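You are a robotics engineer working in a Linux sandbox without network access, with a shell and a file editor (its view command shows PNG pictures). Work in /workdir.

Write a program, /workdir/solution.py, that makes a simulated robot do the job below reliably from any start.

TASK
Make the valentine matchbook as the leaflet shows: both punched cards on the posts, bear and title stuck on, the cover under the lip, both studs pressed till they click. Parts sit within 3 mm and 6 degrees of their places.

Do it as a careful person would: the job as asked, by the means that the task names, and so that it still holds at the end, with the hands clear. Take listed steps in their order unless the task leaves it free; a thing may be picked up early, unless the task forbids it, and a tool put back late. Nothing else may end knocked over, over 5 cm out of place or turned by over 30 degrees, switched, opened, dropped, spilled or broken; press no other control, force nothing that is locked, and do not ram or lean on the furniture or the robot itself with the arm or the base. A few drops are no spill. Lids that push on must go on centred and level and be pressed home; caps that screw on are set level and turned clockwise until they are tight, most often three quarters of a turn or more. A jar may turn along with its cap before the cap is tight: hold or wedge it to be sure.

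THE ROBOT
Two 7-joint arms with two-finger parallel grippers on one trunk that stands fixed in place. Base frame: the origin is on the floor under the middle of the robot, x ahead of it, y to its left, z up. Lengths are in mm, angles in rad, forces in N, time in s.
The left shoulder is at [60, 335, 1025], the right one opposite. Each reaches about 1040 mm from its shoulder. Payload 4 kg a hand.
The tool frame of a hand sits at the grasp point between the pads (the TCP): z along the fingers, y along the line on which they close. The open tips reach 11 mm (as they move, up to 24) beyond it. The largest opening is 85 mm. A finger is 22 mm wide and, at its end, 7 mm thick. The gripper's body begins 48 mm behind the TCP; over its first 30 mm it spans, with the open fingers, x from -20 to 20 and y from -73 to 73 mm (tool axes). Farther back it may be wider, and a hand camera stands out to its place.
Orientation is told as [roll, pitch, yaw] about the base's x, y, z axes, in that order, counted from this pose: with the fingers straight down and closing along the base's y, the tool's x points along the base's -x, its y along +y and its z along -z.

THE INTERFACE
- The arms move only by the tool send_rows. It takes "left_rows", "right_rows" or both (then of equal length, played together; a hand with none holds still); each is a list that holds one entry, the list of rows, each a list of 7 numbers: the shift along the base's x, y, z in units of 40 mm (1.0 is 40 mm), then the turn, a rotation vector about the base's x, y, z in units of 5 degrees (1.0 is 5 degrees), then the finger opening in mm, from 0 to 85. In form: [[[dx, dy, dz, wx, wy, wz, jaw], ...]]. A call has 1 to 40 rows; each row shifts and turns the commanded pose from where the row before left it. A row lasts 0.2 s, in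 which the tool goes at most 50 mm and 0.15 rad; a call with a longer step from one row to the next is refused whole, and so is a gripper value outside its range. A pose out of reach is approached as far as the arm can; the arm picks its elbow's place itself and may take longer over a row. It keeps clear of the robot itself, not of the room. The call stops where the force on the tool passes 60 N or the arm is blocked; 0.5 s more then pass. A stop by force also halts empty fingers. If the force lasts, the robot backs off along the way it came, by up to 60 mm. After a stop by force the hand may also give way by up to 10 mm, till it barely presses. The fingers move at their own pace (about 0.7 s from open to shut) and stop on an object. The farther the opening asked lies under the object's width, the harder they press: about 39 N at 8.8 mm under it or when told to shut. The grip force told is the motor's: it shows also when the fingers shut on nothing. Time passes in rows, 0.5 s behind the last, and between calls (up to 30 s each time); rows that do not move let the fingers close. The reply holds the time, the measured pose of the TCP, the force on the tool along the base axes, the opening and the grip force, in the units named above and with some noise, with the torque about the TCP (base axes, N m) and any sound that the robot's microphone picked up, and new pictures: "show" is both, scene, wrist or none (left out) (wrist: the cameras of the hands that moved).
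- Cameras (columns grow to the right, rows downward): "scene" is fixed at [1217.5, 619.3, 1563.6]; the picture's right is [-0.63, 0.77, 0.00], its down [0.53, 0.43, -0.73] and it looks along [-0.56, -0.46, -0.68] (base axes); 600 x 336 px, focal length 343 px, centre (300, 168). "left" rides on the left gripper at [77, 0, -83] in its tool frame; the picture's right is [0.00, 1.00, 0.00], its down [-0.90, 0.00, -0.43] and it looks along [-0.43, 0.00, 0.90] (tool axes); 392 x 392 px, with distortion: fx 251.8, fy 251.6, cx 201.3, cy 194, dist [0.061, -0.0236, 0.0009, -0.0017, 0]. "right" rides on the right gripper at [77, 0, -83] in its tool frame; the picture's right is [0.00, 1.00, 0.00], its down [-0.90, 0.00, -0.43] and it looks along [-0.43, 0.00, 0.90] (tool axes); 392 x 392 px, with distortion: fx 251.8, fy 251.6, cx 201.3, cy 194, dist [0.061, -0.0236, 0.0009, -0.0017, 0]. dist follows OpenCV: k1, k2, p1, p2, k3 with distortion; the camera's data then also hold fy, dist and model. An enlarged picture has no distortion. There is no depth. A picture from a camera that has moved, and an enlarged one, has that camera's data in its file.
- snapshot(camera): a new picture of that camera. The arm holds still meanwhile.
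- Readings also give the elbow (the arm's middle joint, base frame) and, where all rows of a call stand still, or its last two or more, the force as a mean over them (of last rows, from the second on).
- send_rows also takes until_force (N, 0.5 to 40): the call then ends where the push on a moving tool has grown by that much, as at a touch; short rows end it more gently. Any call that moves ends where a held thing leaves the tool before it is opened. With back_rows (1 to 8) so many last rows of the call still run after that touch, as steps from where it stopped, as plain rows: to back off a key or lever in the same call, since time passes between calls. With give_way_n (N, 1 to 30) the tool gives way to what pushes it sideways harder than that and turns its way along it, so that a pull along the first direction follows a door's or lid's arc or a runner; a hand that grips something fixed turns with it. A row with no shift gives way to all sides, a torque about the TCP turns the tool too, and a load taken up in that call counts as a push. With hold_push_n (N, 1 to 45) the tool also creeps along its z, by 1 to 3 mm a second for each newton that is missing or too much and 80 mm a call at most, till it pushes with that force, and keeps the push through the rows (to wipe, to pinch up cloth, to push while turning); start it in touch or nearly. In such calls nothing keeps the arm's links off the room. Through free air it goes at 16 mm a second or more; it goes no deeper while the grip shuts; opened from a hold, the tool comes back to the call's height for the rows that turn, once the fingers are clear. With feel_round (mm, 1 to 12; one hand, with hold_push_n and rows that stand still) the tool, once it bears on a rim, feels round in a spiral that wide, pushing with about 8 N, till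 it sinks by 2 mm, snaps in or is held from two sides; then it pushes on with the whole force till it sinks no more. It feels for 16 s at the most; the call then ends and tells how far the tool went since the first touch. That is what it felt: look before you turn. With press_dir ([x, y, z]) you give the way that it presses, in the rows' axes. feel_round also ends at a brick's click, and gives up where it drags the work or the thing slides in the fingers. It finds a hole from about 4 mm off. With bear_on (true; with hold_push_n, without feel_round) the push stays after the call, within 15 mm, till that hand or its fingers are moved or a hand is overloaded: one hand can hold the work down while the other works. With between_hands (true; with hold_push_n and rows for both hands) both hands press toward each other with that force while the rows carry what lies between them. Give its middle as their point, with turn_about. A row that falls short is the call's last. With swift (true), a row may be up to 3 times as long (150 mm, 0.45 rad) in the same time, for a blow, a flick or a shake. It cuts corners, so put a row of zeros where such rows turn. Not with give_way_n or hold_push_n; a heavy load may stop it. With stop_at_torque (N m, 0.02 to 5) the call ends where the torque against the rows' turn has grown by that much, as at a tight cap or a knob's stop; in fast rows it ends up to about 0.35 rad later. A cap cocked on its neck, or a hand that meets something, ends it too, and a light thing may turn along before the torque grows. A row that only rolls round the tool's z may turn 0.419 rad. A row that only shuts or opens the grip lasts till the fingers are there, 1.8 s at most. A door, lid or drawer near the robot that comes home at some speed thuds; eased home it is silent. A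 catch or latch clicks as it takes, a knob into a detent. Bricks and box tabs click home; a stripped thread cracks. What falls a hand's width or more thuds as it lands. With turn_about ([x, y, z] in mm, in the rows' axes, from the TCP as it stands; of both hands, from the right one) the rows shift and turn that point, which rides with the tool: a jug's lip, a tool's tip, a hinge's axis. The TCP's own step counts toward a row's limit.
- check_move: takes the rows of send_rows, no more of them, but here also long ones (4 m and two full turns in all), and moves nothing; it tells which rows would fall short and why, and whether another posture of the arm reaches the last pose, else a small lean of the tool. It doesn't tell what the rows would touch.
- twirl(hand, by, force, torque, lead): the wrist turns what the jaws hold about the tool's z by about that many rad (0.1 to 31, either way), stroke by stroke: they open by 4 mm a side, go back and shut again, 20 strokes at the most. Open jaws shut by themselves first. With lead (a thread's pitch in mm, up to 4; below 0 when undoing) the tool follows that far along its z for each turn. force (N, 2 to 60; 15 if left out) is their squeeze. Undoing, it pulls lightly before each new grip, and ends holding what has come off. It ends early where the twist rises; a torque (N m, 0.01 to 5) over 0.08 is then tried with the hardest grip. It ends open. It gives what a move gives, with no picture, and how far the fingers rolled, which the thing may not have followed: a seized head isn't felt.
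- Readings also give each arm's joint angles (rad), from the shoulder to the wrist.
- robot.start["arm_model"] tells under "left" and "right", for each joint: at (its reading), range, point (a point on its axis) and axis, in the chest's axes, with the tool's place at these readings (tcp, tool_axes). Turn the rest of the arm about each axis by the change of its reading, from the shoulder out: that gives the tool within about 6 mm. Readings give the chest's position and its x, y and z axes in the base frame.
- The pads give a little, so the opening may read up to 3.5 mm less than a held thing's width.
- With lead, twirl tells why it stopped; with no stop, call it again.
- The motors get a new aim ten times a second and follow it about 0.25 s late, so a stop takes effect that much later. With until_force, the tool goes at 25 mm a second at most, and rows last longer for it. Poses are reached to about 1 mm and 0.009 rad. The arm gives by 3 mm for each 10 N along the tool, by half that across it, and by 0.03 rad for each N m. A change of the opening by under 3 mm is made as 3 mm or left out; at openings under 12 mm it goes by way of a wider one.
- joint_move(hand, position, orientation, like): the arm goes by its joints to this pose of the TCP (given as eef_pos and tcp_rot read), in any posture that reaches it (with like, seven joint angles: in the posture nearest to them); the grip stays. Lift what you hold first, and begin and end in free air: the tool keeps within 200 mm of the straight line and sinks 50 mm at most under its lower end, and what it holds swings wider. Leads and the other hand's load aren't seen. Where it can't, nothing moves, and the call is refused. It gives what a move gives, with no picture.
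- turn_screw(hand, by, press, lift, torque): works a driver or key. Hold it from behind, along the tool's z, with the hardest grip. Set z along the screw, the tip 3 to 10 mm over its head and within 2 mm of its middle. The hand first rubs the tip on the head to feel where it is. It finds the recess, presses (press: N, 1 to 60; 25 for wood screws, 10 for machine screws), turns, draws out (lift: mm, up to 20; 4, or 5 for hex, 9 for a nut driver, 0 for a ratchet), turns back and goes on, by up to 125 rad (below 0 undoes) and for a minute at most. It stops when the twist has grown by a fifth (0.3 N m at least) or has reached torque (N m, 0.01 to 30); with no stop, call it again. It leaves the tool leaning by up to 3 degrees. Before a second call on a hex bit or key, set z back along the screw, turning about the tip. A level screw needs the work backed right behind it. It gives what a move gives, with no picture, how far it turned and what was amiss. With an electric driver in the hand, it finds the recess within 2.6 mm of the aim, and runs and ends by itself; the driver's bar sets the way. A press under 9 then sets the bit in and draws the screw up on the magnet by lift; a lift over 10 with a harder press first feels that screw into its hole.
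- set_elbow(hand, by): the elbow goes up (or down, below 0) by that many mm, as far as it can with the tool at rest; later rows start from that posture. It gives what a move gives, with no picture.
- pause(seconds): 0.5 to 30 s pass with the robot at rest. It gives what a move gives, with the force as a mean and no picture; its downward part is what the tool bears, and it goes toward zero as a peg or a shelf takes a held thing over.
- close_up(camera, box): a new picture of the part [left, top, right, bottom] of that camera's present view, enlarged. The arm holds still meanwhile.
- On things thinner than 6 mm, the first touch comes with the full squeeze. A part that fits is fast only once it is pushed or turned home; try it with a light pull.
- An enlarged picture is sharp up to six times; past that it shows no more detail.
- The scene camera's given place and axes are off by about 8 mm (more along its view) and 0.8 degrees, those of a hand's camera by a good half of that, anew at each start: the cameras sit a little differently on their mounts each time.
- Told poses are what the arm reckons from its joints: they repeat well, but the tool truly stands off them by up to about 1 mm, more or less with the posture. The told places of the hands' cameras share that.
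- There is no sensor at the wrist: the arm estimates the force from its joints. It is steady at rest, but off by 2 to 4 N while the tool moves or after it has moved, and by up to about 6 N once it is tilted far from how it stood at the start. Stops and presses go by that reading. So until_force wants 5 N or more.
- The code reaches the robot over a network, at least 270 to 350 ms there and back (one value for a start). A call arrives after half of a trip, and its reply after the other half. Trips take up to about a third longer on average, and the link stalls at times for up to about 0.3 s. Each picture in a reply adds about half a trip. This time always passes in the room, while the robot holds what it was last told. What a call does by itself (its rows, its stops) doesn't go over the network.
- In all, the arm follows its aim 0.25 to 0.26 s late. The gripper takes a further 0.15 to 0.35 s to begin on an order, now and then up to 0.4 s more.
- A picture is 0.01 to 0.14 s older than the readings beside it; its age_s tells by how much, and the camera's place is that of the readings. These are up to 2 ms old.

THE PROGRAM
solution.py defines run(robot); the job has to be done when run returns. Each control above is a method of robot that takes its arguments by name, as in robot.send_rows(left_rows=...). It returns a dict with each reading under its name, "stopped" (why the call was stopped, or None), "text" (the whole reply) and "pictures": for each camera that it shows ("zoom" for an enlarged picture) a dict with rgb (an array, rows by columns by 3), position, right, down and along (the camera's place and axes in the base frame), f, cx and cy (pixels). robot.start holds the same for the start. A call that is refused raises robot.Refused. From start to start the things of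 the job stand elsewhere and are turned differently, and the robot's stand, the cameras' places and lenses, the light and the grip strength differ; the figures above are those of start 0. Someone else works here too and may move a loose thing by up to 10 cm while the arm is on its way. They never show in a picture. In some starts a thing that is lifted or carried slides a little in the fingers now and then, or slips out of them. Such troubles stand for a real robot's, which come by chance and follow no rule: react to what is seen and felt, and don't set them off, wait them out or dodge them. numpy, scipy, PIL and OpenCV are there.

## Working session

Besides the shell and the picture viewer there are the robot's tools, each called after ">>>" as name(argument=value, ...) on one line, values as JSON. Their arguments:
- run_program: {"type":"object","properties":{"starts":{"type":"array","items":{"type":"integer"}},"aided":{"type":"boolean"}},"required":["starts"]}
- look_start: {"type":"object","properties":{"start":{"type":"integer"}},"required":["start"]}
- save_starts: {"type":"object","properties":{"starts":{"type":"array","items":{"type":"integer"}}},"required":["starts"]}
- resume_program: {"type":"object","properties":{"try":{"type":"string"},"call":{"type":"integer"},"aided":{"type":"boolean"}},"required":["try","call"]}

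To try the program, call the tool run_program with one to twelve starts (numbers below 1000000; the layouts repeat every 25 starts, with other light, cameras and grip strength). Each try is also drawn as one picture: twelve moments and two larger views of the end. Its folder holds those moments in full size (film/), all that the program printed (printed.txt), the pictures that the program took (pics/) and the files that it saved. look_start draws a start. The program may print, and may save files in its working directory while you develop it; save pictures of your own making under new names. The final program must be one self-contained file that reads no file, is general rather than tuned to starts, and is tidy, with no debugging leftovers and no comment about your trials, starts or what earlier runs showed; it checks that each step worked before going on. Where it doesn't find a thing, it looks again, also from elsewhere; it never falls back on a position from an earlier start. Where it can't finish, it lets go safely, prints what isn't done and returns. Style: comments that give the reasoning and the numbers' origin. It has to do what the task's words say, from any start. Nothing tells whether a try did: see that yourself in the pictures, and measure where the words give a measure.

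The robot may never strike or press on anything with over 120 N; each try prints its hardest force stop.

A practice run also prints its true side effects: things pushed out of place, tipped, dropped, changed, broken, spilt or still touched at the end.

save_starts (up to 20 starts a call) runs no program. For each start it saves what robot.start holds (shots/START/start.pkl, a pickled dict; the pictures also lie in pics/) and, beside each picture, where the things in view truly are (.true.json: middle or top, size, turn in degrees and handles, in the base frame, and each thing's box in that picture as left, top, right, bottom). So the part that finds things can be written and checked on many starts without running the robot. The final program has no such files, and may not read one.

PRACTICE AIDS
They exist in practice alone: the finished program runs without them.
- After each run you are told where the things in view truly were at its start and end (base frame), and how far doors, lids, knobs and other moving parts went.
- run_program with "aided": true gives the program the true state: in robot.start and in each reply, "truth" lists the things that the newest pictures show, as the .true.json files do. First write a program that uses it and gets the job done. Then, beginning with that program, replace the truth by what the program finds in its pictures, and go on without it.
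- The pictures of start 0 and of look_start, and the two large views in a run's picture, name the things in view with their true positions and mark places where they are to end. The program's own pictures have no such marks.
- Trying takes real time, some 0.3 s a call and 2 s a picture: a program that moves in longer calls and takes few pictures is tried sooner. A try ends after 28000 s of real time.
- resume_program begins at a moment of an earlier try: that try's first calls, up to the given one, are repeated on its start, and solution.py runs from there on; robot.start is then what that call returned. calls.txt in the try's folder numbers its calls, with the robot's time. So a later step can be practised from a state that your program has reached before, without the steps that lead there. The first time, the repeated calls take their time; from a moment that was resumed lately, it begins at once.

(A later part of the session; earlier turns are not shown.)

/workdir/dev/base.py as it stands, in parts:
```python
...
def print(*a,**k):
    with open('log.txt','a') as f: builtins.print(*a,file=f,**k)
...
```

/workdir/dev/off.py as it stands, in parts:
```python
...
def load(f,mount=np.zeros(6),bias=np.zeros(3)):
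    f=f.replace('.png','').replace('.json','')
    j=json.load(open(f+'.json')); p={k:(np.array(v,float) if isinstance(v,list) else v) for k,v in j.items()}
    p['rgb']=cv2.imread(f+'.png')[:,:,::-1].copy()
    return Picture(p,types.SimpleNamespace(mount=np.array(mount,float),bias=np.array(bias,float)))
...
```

View /workdir/start0/pics/000_scene.png

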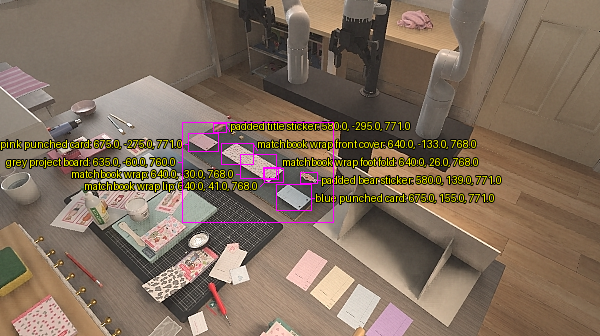

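View /workdir/dev/leaf34.png

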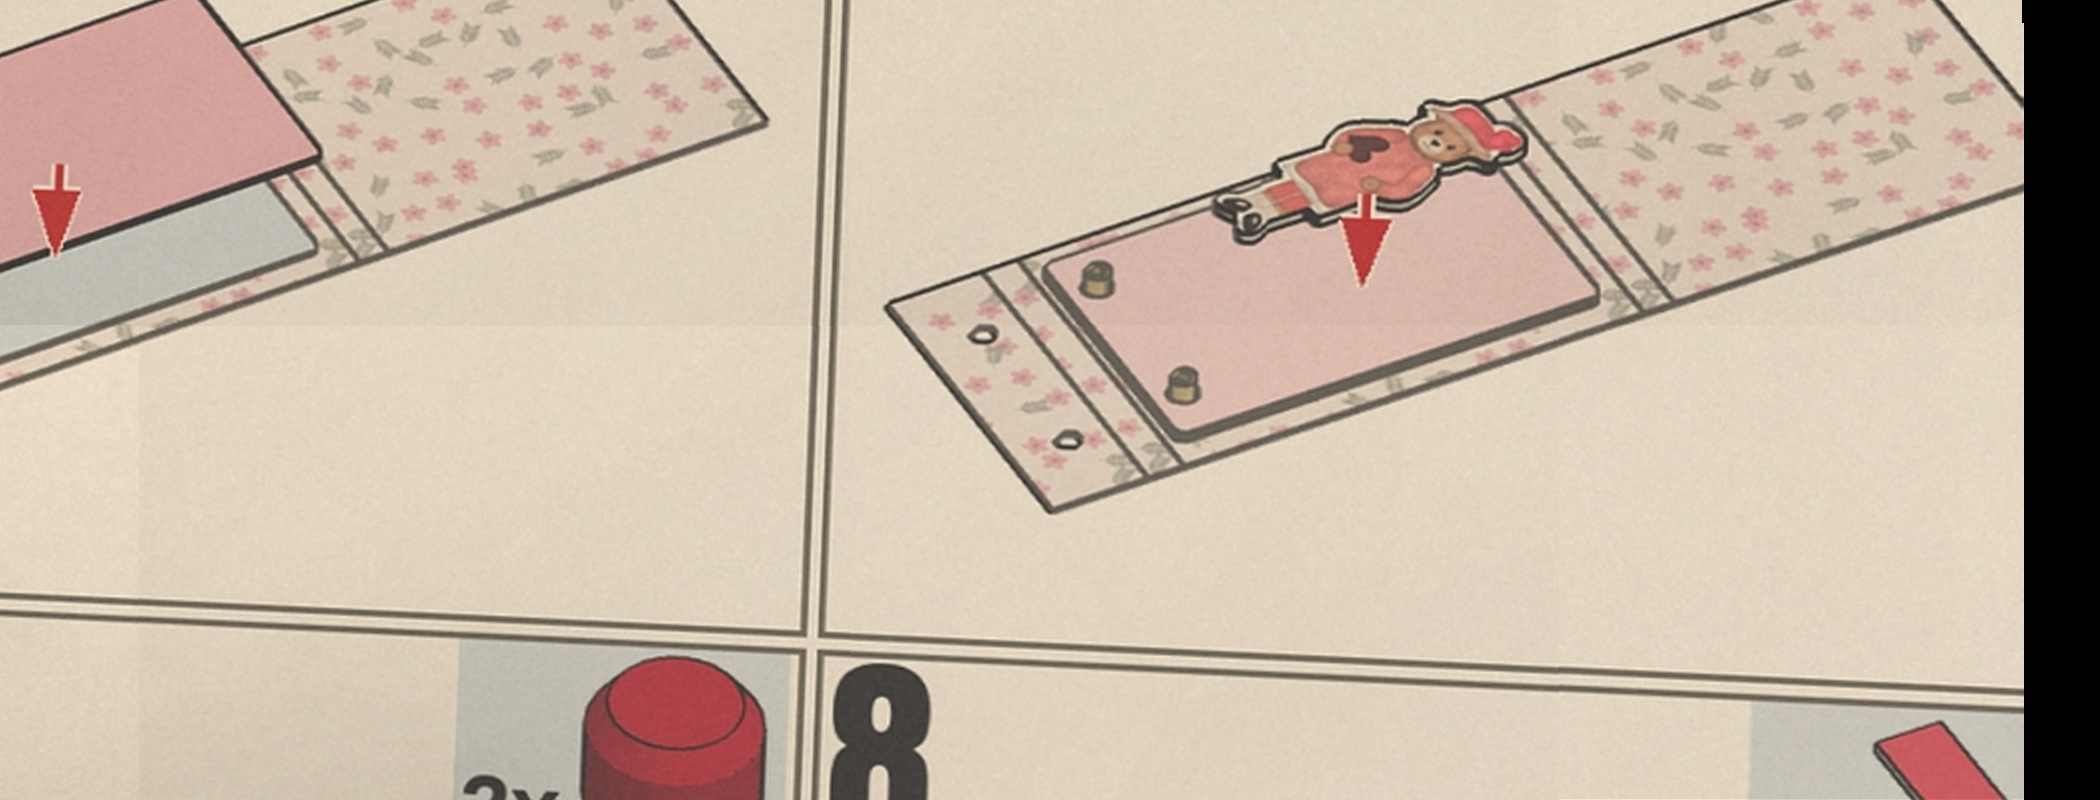

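```bash
cd /workdir; awk '/^def card/{f=1} /^def run/{f=0} f' runs/011_start0/solution.py; echo ===022; awk '/^def run/{f=1} f' runs/022_start0/solution.py; echo; cut -c1-200 runs/018_start0/log.txt | head -16;  cut -c1-170 runs/021_start0/log.txt | grep spine; cat runs/026_start16/log.txt | cut -c1-200
```

```text
def card(b,h,x,y,yaw,nm,zd):
    R=ori(0,0,-90+yaw)
    b.go(h,[x,y,815],R,jaw=66); P=[x,y,770.6+tip(58)-3.8]
    b.go(h,P,R,step=10); fine(b,h,P,R,tries=3)
    b.go(h,b.cp[h],jaw=55,n=4); b.rep(h)
    b.go(h,[x,y,815],R,step=10)
    R=ori(0,0,-90); b.go(h,[640,-28,815],R,step=25); P=[640,-28,795]; b.go(h,P,R,step=8); fine(b,h,P,R)
    b.go(h,b.cp[h]-[0,0,zd],step=2,show='wrist'); b.rep(h); truth(b,nm)
    b.go(h,b.cp[h],jaw=64,n=3); b.go(h,b.cp[h]+[0,0,60],show='wrist'); truth(b,nm,'wrap')
===022
def run(robot):
    b=Bot(robot); b.jaw['right']=0; b.jaw['left']=0
    W=np.array([641,-29.3,0])
    h='left'; g='right'
    b.go(h,b.cp[h]-[0,0,2.5],step=1)
    b.go(g,b.cp[g]+[0,-10,25],step=6); zoom(b,h,W+[18,43,777],33); hinges(b,'let go',r=b.lastpic)
    R=lean(-90,25,-270)
    b.go(g,[680,-130,900]); spin(b,g,[700,-140,880],R,-270,jaw=30); b.rep(g)
    def at(p,w=14): return np.asarray(p,float)-R@[9,0,tip(w)]
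    b.go(g,at([743,-141,780]),R,step=20); b.go(g,at([743,-141,758.5]),R,step=8); fine(b,g,at([743,-141,758.5]),R); b.rep(g)
    b.go(g,b.cp[g],jaw=0,n=5); b.rep(g)
    b.go(g,at([743,-141,810]),R,step=10); b.go(g,at(W+[18,43,800]),R,step=25)
    P=at(W+[18,43,788.5]); b.go(g,P,R,step=6); fine(b,g,P,R); zoom(b,h,W+[18,43,780],33); zoom(b,g,W+[18,43,780],33); truth(b,'stud',r=b.lastpic); b.rep(g); b.rep(h)
    for i in range(12):
        b.go(g,b.cp[g]-[0,0,1.5],step=0.5,wait=2); b.rep(g,'dn%d'%i)
        zoom(b,g,W+[18,43,780],33); truth(b,'stud',r=b.lastpic); hinges(b,'',r=b.lastpic)
        if b.last['right_ft_force'][2]>35: break
    print(b.last['text'])

STOP stopped in row 10 (left hand): the force on the tool changed by as much as was asked; the commanded pose now lies on the row's line, as far along as the tool got
press left t 141.3 p [633.8, 23.9, 795.0] err [ 0.2 -0.3  4. ] [ 0.2 -0.1 -0.1] F [-1.7, 0.2, 7.0] w 0.0 gf 28.8 []
 right t 149.2 p [640.8, -180.6, 791.6] err [-0.2 -0.7 -0.3] [ 0.2  0.1 -0.1] F [0.3, 0.4, 1.9] w 29.9 gf 0.1 []
(118, 10)  t=155.8 spine 118.1 cover 9.2 foot 0.1 lip 0.0 | wrap [641.0, -30.0, 768.0] y-180.0 t0 | FL [-0.5, -0.8, 6.5] FR [-0.1, -2.0, 4.4]
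(77, 3)    t=159.4 spine 77.3 cover 2.6 foot 0.1 lip 0.0 | wrap [641.0, -30.0, 768.0] y-180.0 t0 | FL [-0.4, -0.9, 6.5] FR [-0.2, 0.7, 3.0]
(77, 3)    t=162.5 spine 77.3 cover 2.2 foot 0.1 lip 0.0 | wrap [641.0, -30.0, 768.0] y-180.0 t0 | FL [-0.2, -1.0, 6.3] FR [-1.1, 0.1, 5.2]
(0, 80)    t=165.6 spine 5.9 cover 73.1 foot 0.1 lip 0.0 | wrap [641.0, -30.0, 768.0] y-180.0 t0 | FL [-0.1, -1.1, 6.4] FR [1.2, -0.8, 5.6]
(0, 98)    t=168.2 spine -0.1 cover 97.5 foot 0.1 lip -0.0 | wrap [641.0, -30.0, 768.0] y-180.0 t0 | FL [0.0, -1.4, 6.3] FR [0.5, -0.4, 4.8]
(52, 46)   t=170.7 spine 41.1 cover 56.9 foot 0.1 lip -0.0 | wrap [641.0, -30.0, 768.0] y-180.0 t0 | FL [-0.1, -1.1, 6.4] FR [-0.1, -1.8, 2.1]
(52, 46)   t=173.4 spine 41.8 cover 56.1 foot 0.1 lip -0.0 | wrap [641.0, -30.0, 768.0] y-180.0 t0 | FL [-0.1, -1.1, 6.4] FR [2.1, 0.7, 2.4]
(70, 70)   t=176.8 spine 65.0 cover 75.0 foot 0.1 lip -0.0 | wrap [641.0, -30.0, 768.0] y-180.0 t0 | FL [-0.1, -1.1, 6.2] FR [0.8, -0.1, 2.9]
(72, 72)   t=179.7 spine 67.4 cover 76.9 foot 0.1 lip -0.0 | wrap [641.0, -30.0, 768.0] y-180.0 t0 | FL [-0.2, -1.0, 6.5] FR [-0.1, 1.3, 4.0]
(78, 78)   t=181.7 spine 73.0 cover 81.7 foot 0.1 lip -0.0 | wrap [641.0, -30.0, 768.0] y-180.0 t0 | FL [-0.1, -1.1, 6.4] FR [1.9, 1.2, 4.2]
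left off   t=184.6 spine 72.9 cover 81.4 foot 0.2 lip -0.0 | wrap [641.0, -29.0, 768.0] y-180.0 t0 | FL [-0.5, -1.5, -0.4] FR [1.9, 1.0, 4.2]
(85, 85)   t=186.5 spine 80.8 cover 87.7 foot 0.2 lip -0.0 | wrap [641.0, -29.0, 768.0] y-180.0 t0 | FL [-0.5, -1.5, -0.4] FR [0.9, 0.6, 3.6]
STOP stopped in row 18 (right hand): the force on the tool changed by as much as was asked; the commanded pose now lies on the row's line, as far along as the tool got
under      t=206.0 spine 87.0 cover 94.1 foot 1.5 lip 0.7 | wrap [641.0, -29.0, 768.0] y-180.0 t0 | FL [-0.2, -0.1, 0.5] FR [-0.4, -0.6, 13.2]
(112, 8)   t=211.8 spine 87.1 cover 94.1 foot 107.6 lip 11.6 | wrap [641.0, -29.0, 768.0] y-180.0 t0 | FL [-2.6, 0.8, 2.1] FR [-0.2, -0.5, 13.2]
(77, 3)    t=214.5 spine 87.1 cover 94.0 foot 79.3 lip 2.5 | wrap [641.0, -29.0, 768.0] y-180.0 t0 | FL [1.4, 0.5, 0.6] FR [-0.2, -0.4, 13.2]
(77, 3)    t=217.7 spine 87.2 cover 93.9 foot 79.4 lip 0.9 | wrap [641.0, -29.0, 768.0] y-180.0 t0 | FL [0.7, -0.3, 3.8] FR [0.0, -0.4, 13.1]
(0, 80)    t=220.8 spine 87.3 cover 93.8 foot -0.2 lip 80.5 | wrap [641.0, -29.0, 768.0] y-180.0 t0 | FL [0.6, 1.3, 3.3] FR [0.1, -0.3, 13.1]
(0, 100)   t=223.5 spine 87.4 cover 93.7 foot -0.5 lip 100.8 | wrap [641.0, -29.0, 768.0] y-180.0 t0 | FL [0.2, 0.1, 3.6] FR [0.1, -0.2, 13.1]
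(50, 50)   t=226.2 spine 87.5 cover 93.7 foot 39.8 lip 61.1 | wrap [641.0, -29.0, 768.0] y-180.0 t0 | FL [-0.8, 2.1, 1.8] FR [0.0, -0.2, 13.1]
(50, 50)   t=229.0 spine 87.5 cover 93.6 foot 42.1 lip 64.8 | wrap [641.0, -29.0, 768.0] y-180.0 t0 | FL [-1.2, 0.2, 2.6] FR [0.1, -0.2, 13.1]
(70, 70)   t=232.5 spine 87.6 cover 93.5 foot 60.3 lip 80.9 | wrap [641.0, -29.0, 768.0] y-180.0 t0 | FL [-1.1, 0.2, 0.2] FR [0.2, -0.2, 13.1]
(70, 70)   t=235.6 spine 87.7 cover 93.5 foot 63.5 lip 79.8 | wrap [641.0, -29.0, 768.0] y-180.0 t0 | FL [0.1, 0.1, 0.5] FR [0.3, 0.0, 13.1]
(78, 78)   t=237.5 spine 87.7 cover 93.4 foot 80.5 lip 73.9 | wrap [641.0, -29.0, 768.0] y-180.0 t0 | FL [0.1, 0.3, 0.1] FR [0.5, 0.0, 13.0]
(85, 85)   t=239.7 spine 87.7 cover 93.4 foot 77.6 lip 88.0 | wrap [641.0, -29.0, 768.0] y-180.0 t0 | FL [1.4, -0.1, 1.2] FR [0.5, 0.1, 13.0]
down       t=242.4 spine 87.8 cover 93.4 foot 76.6 lip 104.3 | wrap [641.0, -29.0, 768.0] y-180.0 t0 | FL [0.0, 1.3, 3.7] FR [0.6, 0.1, 13.0]
3.7 wrap coarse <[591.49, -28.26, 769.0] y0.20 t0.0> 0.93 1.00
3.7    TRUE wrap foot fold:0.0 | wrap front cover:-0.0 | wrap lip:0.0 | wrap spine:-0.0 | wrap:[590, -30, 768] y180.0 t0
6.5 view right 0 <[591.15, -28.23, 766.89] y0.15 t0.5> 1.00 [0.01, -0.47, 0.15]
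10.5 view right -90 <[593.53, -32.17, 765.83] y0.11 t0.5> 1.00 [-0.48, -0.18, 0.11]
14.6 view right -180 <[589.53, -36.25, 766.32] y0.08 t0.2> 1.00 [-0.05, -0.17, 0.08]
18.7 view right -270 <[585.42, -29.71, 767.33] y0.16 t0.1> 1.00 [-0.06, -0.01, 0.16]
18.7 mount [-3.6, 0.36, -3.61, 0.12, -0.09, 0.05] <[589.5, -32.15, 769.97] y0.06 t0.0> own [0.1, 0.22, 0.28, 0.03, 0.01, 0.02] rms 0.23
18.7 mount [-3.61, 0.11, -2.7, 0.12, -0.09, 0.06] <[589.61, -31.99, 769.01] y0.05 t0.0> own [0.2, 0.35, 0.25, 0.03, 0.02, 0.03] rms 0.23
33.9 touch [589.75, -31.86, 769.62] [589.61, -31.99, 770.01] [0.5, -0.1, 1.0]
35.7 touch [590.0, -31.96, 768.72] [589.61, -31.99, 768.01] [0.4, 0.3, 3.4]
37.5 touch [590.0, -31.93, 768.53] [589.61, -31.99, 766.01] [-0.5, -0.2, 7.1]
39.3 touch [590.1, -31.93, 768.43] [589.61, -31.99, 764.01] [-1.4, -1.0, 10.4]
41.1 touch [590.34, -31.83, 768.33] [589.61, -31.99, 762.01] [-2.4, -1.7, 13.5]
62.7 view left 0 <[592.75, -31.66, 773.44] y-0.48 t0.3> 1.00 [-0.08, -0.29, -0.48]
66.8 view left 90 <[590.68, -28.9, 772.91] y-0.52 t0.1> 1.00 [-0.04, -0.14, -0.52]
70.9 view left 180 <[587.01, -31.15, 772.25] y-0.55 t0.2> 1.00 [-0.13, -0.08, -0.55]
75.0 view left 270 <[589.37, -32.68, 773.81] y-0.53 t0.3> 1.00 [-0.18, -0.23, -0.53]
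75.0 mount [0.73, -2.9, 2.57, 0.12, -0.08, 0.11] <[590.5, -31.34, 769.76] y-0.63 t0.0> own [0.22, 0.12, 0.39, 0.02, 0.02, 0.04] rms 0.14
75.0 mount [0.73, -3.15, 3.29, 0.12, -0.08, 0.1] <[590.62, -31.39, 769.0] y-0.63 t0.0> own [0.18, 0.09, 0.35, 0.02, 0.02, 0.04] rms 0.14
89.1 touch [590.27, -31.88, 770.05] [590.62, -31.39, 770.0] [0.1, -1.5, 0.7]
90.9 touch [590.6, -31.81, 768.47] [590.62, -31.39, 768.0] [0.1, -1.5, 2.3]
92.7 touch [590.65, -31.84, 768.39] [590.62, -31.39, 766.0] [-0.8, -0.9, 5.0]
94.5 touch [590.79, -31.9, 768.23] [590.62, -31.39, 764.0] [-1.9, 0.0, 7.8]
96.3 touch [591.02, -32.13, 768.15] [590.62, -31.39, 762.0] [-3.0, 0.7, 10.7]
```

```bash
cd /workdir; python3 - <<'E'
import json,glob
for s in range(20):
    T={}
    for f in glob.glob(f'shots/{s}/pics/*.true.json'):
        d=json.load(open(f))
        d=d if isinstance(d,list) else d.get('things',d)
        for t in d: T[t['name']]=t
    if s==0: print(list(T)); print(T['matchbook wrap'])
    W=T['matchbook wrap']['centre']
    print(s,W[:2],T['matchbook wrap']['yaw'],[( [round(t['centre'][0]-W[0]),round(t['centre'][1]-W[1]),t['centre'][2]],t['tilt']) for n,t in T.items() if 'stud' in n and 'holder' not in n])
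E
```

```text
['blue punched card', 'pink punched card', 'padded bear sticker', 'padded title sticker', 'red press stud', 'matchbook wrap lip', 'matchbook wrap front cover', 'matchbook wrap foot fold', 'matchbook wrap spine', 'matchbook wrap', 'grey project board']
{'name': 'matchbook wrap', 'centre': [640.0, -30.0, 768.0], 'size': [70.0, 104.0, 1.0], 'yaw': -180.0, 'tilt': 0, 'foot_top_z': [768.0, 769.0], 'box': [64, 218, 126, 249]}
0 [640.0, -30.0] -180.0 [([103, -111, 758.0], 0)]
1 [640.0, -30.0] 180.0 [([82, -26, 766.0], 0)]
2 [690.0, -30.0] 180.0 [([84, -116, 766.0], 0)]
3 [690.0, 20.0] 180.0 [([58, -78, 766.0], 0)]
4 [690.0, -80.0] 180.0 [([-103, -105, 766.0], 0)]
5 [640.0, -80.0] 180.0 [([-52, -136, 766.0], 0)]Traceback (most recent call last):
  File "<stdin>", line 9, in <module>
KeyError: 'matchbook wrap'
```

```bash
cd /workdir; cat > dev/lay.py <<'E'
import json,glob
def layout(s):
    L=[]
    for f in glob.glob(f'/workdir/shots/{s}/pics/*.true.json'):
        d=json.load(open(f)); d=d if isinstance(d,list) else d.get('things',d)
        for t in d:
            if not any(u['name']==t['name'] and u.get('centre')==t.get('centre') for u in L): L.append(t)
    return L
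if __name__=='__main__':
  for s in range(20):
    L=layout(s); B=[t for t in L if 'board' in t['name']][0]['centre']; W=[B[0]+5,B[1]+30]
    print(s,W,[( [round(t['centre'][0]-W[0]),round(t['centre'][1]-W[1]),int(t['centre'][2])],t['tilt']) for t in L if 'stud' in t['name']], {t['name'] for t in L}-{t['name'] for t in layout(0)})
E
python3 dev/lay.py; python3 -c "
import json;d=json.load(open('/workdir/start0/pics/000_left.json'));print(d)"; python3 - <<'E'
import pickle
s=pickle.load(open('/workdir/shots/0/start.pkl','rb'))
print(s.keys()); print(s['arm_model']['right'])
E
```

```text
0 [640.0, -30.0] [([-144, -301, 757], 90), ([103, -111, 758], 0)] set()
1 [640.0, -30.0] [([-52, 82, 766], 0), ([82, -26, 766], 0)] {'matchbook leaflet', 'cream library card', 'blue library card', 'pink library card'}
2 [690.0, -30.0] [([-119, -283, 758], 0), ([84, -116, 766], 0)] set()
3 [690.0, 20.0] [([-72, 40, 766], 0), ([58, -78, 766], 0)] {'matchbook leaflet', 'floral card scrap'}
4 [690.0, -80.0] [([83, -64, 766], 0), ([-103, -105, 766], 0)] {'matchbook leaflet'}
5 [640.0, -80.0] [([-78, 0, 766], 0), ([-52, -136, 766], 0)] {'matchbook leaflet', 'pink library card'}
{'position': [350.3, 167.4, 1189.2], 'right': [0.0016, 1.0, 0.0011], 'down': [0.9024, -0.002, 0.431], 'along': [0.431, 0.0004, -0.9024], 'f': 251.8, 'cx': 201.3, 'cy': 194.0, 'fy': 251.6, 'dist': [0.061, -0.0236, 0.0009, -0.0017, 0], 'model': 'radial', 'age_s': 0.041}
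dict_keys(['stopped', 'text', 'time_s', 'left_eef_pos', 'left_tcp_rot', 'left_ft_force', 'left_moment', 'left_grip_width', 'left_grasp_force', 'left_joint angles', 'left_elbow', 'right_eef_pos', 'right_tcp_rot', 'right_ft_force', 'right_moment', 'right_grip_width', 'right_grasp_force', 'right_joint angles', 'right_elbow', 'chest position', 'chest axes', 'pictures', 'arm_model'])
{'at': [-0.66288, 0.30212, -1.27235, 1.54339, 0.28885, 1.50849, 2.52724], 'range': [[-3.05433, 3.05433], [-2.19911, 2.19911], [-3.05433, 3.05433], [0.03491, 2.53073], [-3.05433, 3.05433], [-2.04204, 2.04204], [-3.05433, 3.05433]], 'point': [[60.0, -330.0, -128.4], [56.7, -334.2, 0.0], [102.1, -377.8, 200.8], [148.0, -411.3, 403.5], [314.6, -286.3, 392.6], [400.9, -225.2, 386.1], [400.9, -224.9, 218.6]], 'axis': [[0.0, 0.0, 1.0], [0.6153, 0.7883, 0.0], [-0.2346, 0.1831, -0.9547], [-0.5384, 0.7933, 0.2844], [-0.8155, -0.5755, 0.0613], [-0.5765, 0.8171, 0.0002], [-0.0008, -0.0007, 1.0]], 'slides': [False, False, False, False, False, False, False], 'tcp': [401.0, -224.8, 76.6], 'tool_axes': [[-1.0, -0.0001, -0.0008], [-0.0001, 1.0, 0.0007], [0.0008, 0.0007, -1.0]]}Traceback (most recent call last):
  File "/workdir/dev/lay.py", line 11, in <module>
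    L=layout(s); B=[t for t in L if 'board' in t['name']][0]['centre']; W=[B[0]+5,B[1]+30]
                   ~~~~~~~~~~~~~~~~~~~~~~~~~~~~~~~~~~~~~~^^^
IndexError: list index out of range
```

```bash
cd /workdir; cat > dev/lay.py <<'E'
import json,glob
def layout(s):
    L=[]
    for f in glob.glob(f'/workdir/shots/{s}/pics/*.true.json'):
        d=json.load(open(f)); d=d if isinstance(d,list) else d.get('things',d)
        for t in d:
            if not any(u['name']==t['name'] and u.get('centre')==t.get('centre') for u in L): L.append(t)
    return L
OFF={'grey project board':(5,30),'matchbook wrap':(0,0),'blue punched card':(-35,-185),'pink punched card':(-35,245),'padded title sticker':(60,265)}
if __name__=='__main__':
  for s in range(20):
    L=layout(s); W=None
    for t in L:
        if t['name'] in OFF: W=[t['centre'][i]+OFF[t['name']][i] for i in range(2)]
    if W is None: print(s,'?'); continue
    print(s,W,[( [round(t['centre'][0]-W[0]),round(t['centre'][1]-W[1]),int(t['centre'][2])],t['tilt']) for t in L if 'stud' in t['name']],[(round(t['centre'][0]-W[0]),round(t['centre'][1]-W[1]),t['centre'][2],t['size'],t['yaw']) for t in L if 'leaflet' in t['name']])
E
python3 dev/lay.py; cp runs/026_start16/sheet.png /tmp/a.png 2>/dev/null; ls runs/026_start16 runs/026_start16/pics | head -60
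```

```text
0 [640.0, -30.0] [([-144, -301, 757], 90), ([103, -111, 758], 0)] []
1 [640.0, -30.0] [([-52, 82, 766], 0), ([82, -26, 766], 0)] [(-7, 509, 883.0, [420.0, 193.0, 265.0], -95.0)]
2 [690.0, -30.0] [([-119, -283, 758], 0), ([84, -116, 766], 0)] []
3 [690.0, 20.0] [([-72, 40, 766], 0), ([58, -78, 766], 0)] [(20, 537, 883.0, [420.0, 193.0, 265.0], -90.0)]
4 [690.0, -80.0] [([83, -64, 766], 0), ([-103, -105, 766], 0)] [(-8, 488, 883.0, [420.0, 193.0, 265.0], -93.0)]
5 [640.0, -80.0] [([-78, 0, 766], 0), ([-52, -136, 766], 0)] [(-4, 478, 883.0, [420.0, 193.0, 265.0], -97.0)]
6 [690.0, -30.0] [([93, -184, 766], 0)] [(-4, 491, 883.0, [420.0, 193.0, 265.0], -83.0)]
7 [690.0, -80.0] [([-122, 110, 758], 0), ([-81, -99, 766], 0)] [(-22, 519, 883.0, [420.0, 193.0, 265.0], -91.0)]
8 [640.0, 20.0] [([110, 93, 758], 180), ([87, -246, 766], 0)] [(3, 522, 883.0, [420.0, 193.0, 265.0], -87.0)]
9 [690.0, -30.0] [([-115, -232, 758], 0), ([-114, 82, 758], 0)] [(-13, 522, 883.0, [420.0, 193.0, 265.0], -91.0)]
10 [640.0, -30.0] [([-97, 84, 766], 0), ([-27, 129, 766], 0)] [(3, 514, 883.0, [420.0, 193.0, 265.0], -95.0)]
11 [690.0, -80.0] [([79, -60, 766], 0), ([-81, 15, 766], 0)] [(-27, 480, 883.0, [420.0, 193.0, 265.0], -93.0)]
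12 [690.0, -30.0] [([-56, 21, 766], 0), ([68, -60, 766], 0)] []
13 [640.0, -30.0] [([-82, 55, 766], 0), ([-65, -50, 766], 0)] []
14 [690.0, -130.0] [([107, -206, 758], 0), ([-70, 45, 766], 0)] [(-4, 516, 883.0, [420.0, 193.0, 265.0], -88.0)]
15 [640.0, 20.0] [([-75, 62, 766], 0), ([23, -165, 766], 0)] [(-1, 482, 883.0, [420.0, 193.0, 265.0], -90.0)]
16 [590.0, -30.0] [([-28, -168, 766], 0), ([-114, -46, 758], 0)] [(-17, 472, 883.0, [420.0, 193.0, 265.0], -87.0)]
17 [640.0, -30.0] [([-119, -143, 758], 0), ([-55, -160, 765], 90)] [(-30, 514, 883.0, [420.0, 193.0, 265.0], -90.0)]
18 [640.0, 20.0] [([-61, 75, 766], 0), ([-104, -183, 766], 0)] [(3, 507, 883.0, [420.0, 193.0, 265.0], -91.0)]
19 [690.0, 70.0] [([-19, -162, 766], 0), ([-58, -72, 766], 0)] [(-19, 526, 883.0, [420.0, 193.0, 265.0], -86.0)]
runs/026_start16:
calls.txt
film
film.png
log.txt
pics
printed.txt
solution.py

runs/026_start16/pics:
000_left.json
000_left.png
000_right.json
000_right.png
000_scene.json
000_scene.png
003_right.json
003_right.png
006_zoom.json
006_zoom.png
008_zoom.json
008_zoom.png
011_zoom.json
011_zoom.png
013_zoom.json
013_zoom.png
031_zoom.json
031_zoom.png
033_zoom.json
033_zoom.png
036_zoom.json
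036_zoom.png
039_right.json
039_right.png
043_zoom.json
043_zoom.png
045_zoom.json
045_zoom.png
048_zoom.json
048_zoom.png
050_zoom.json
050_zoom.png
068_zoom.json
068_zoom.png
070_zoom.json
070_zoom.png
073_left.json
073_left.png
```

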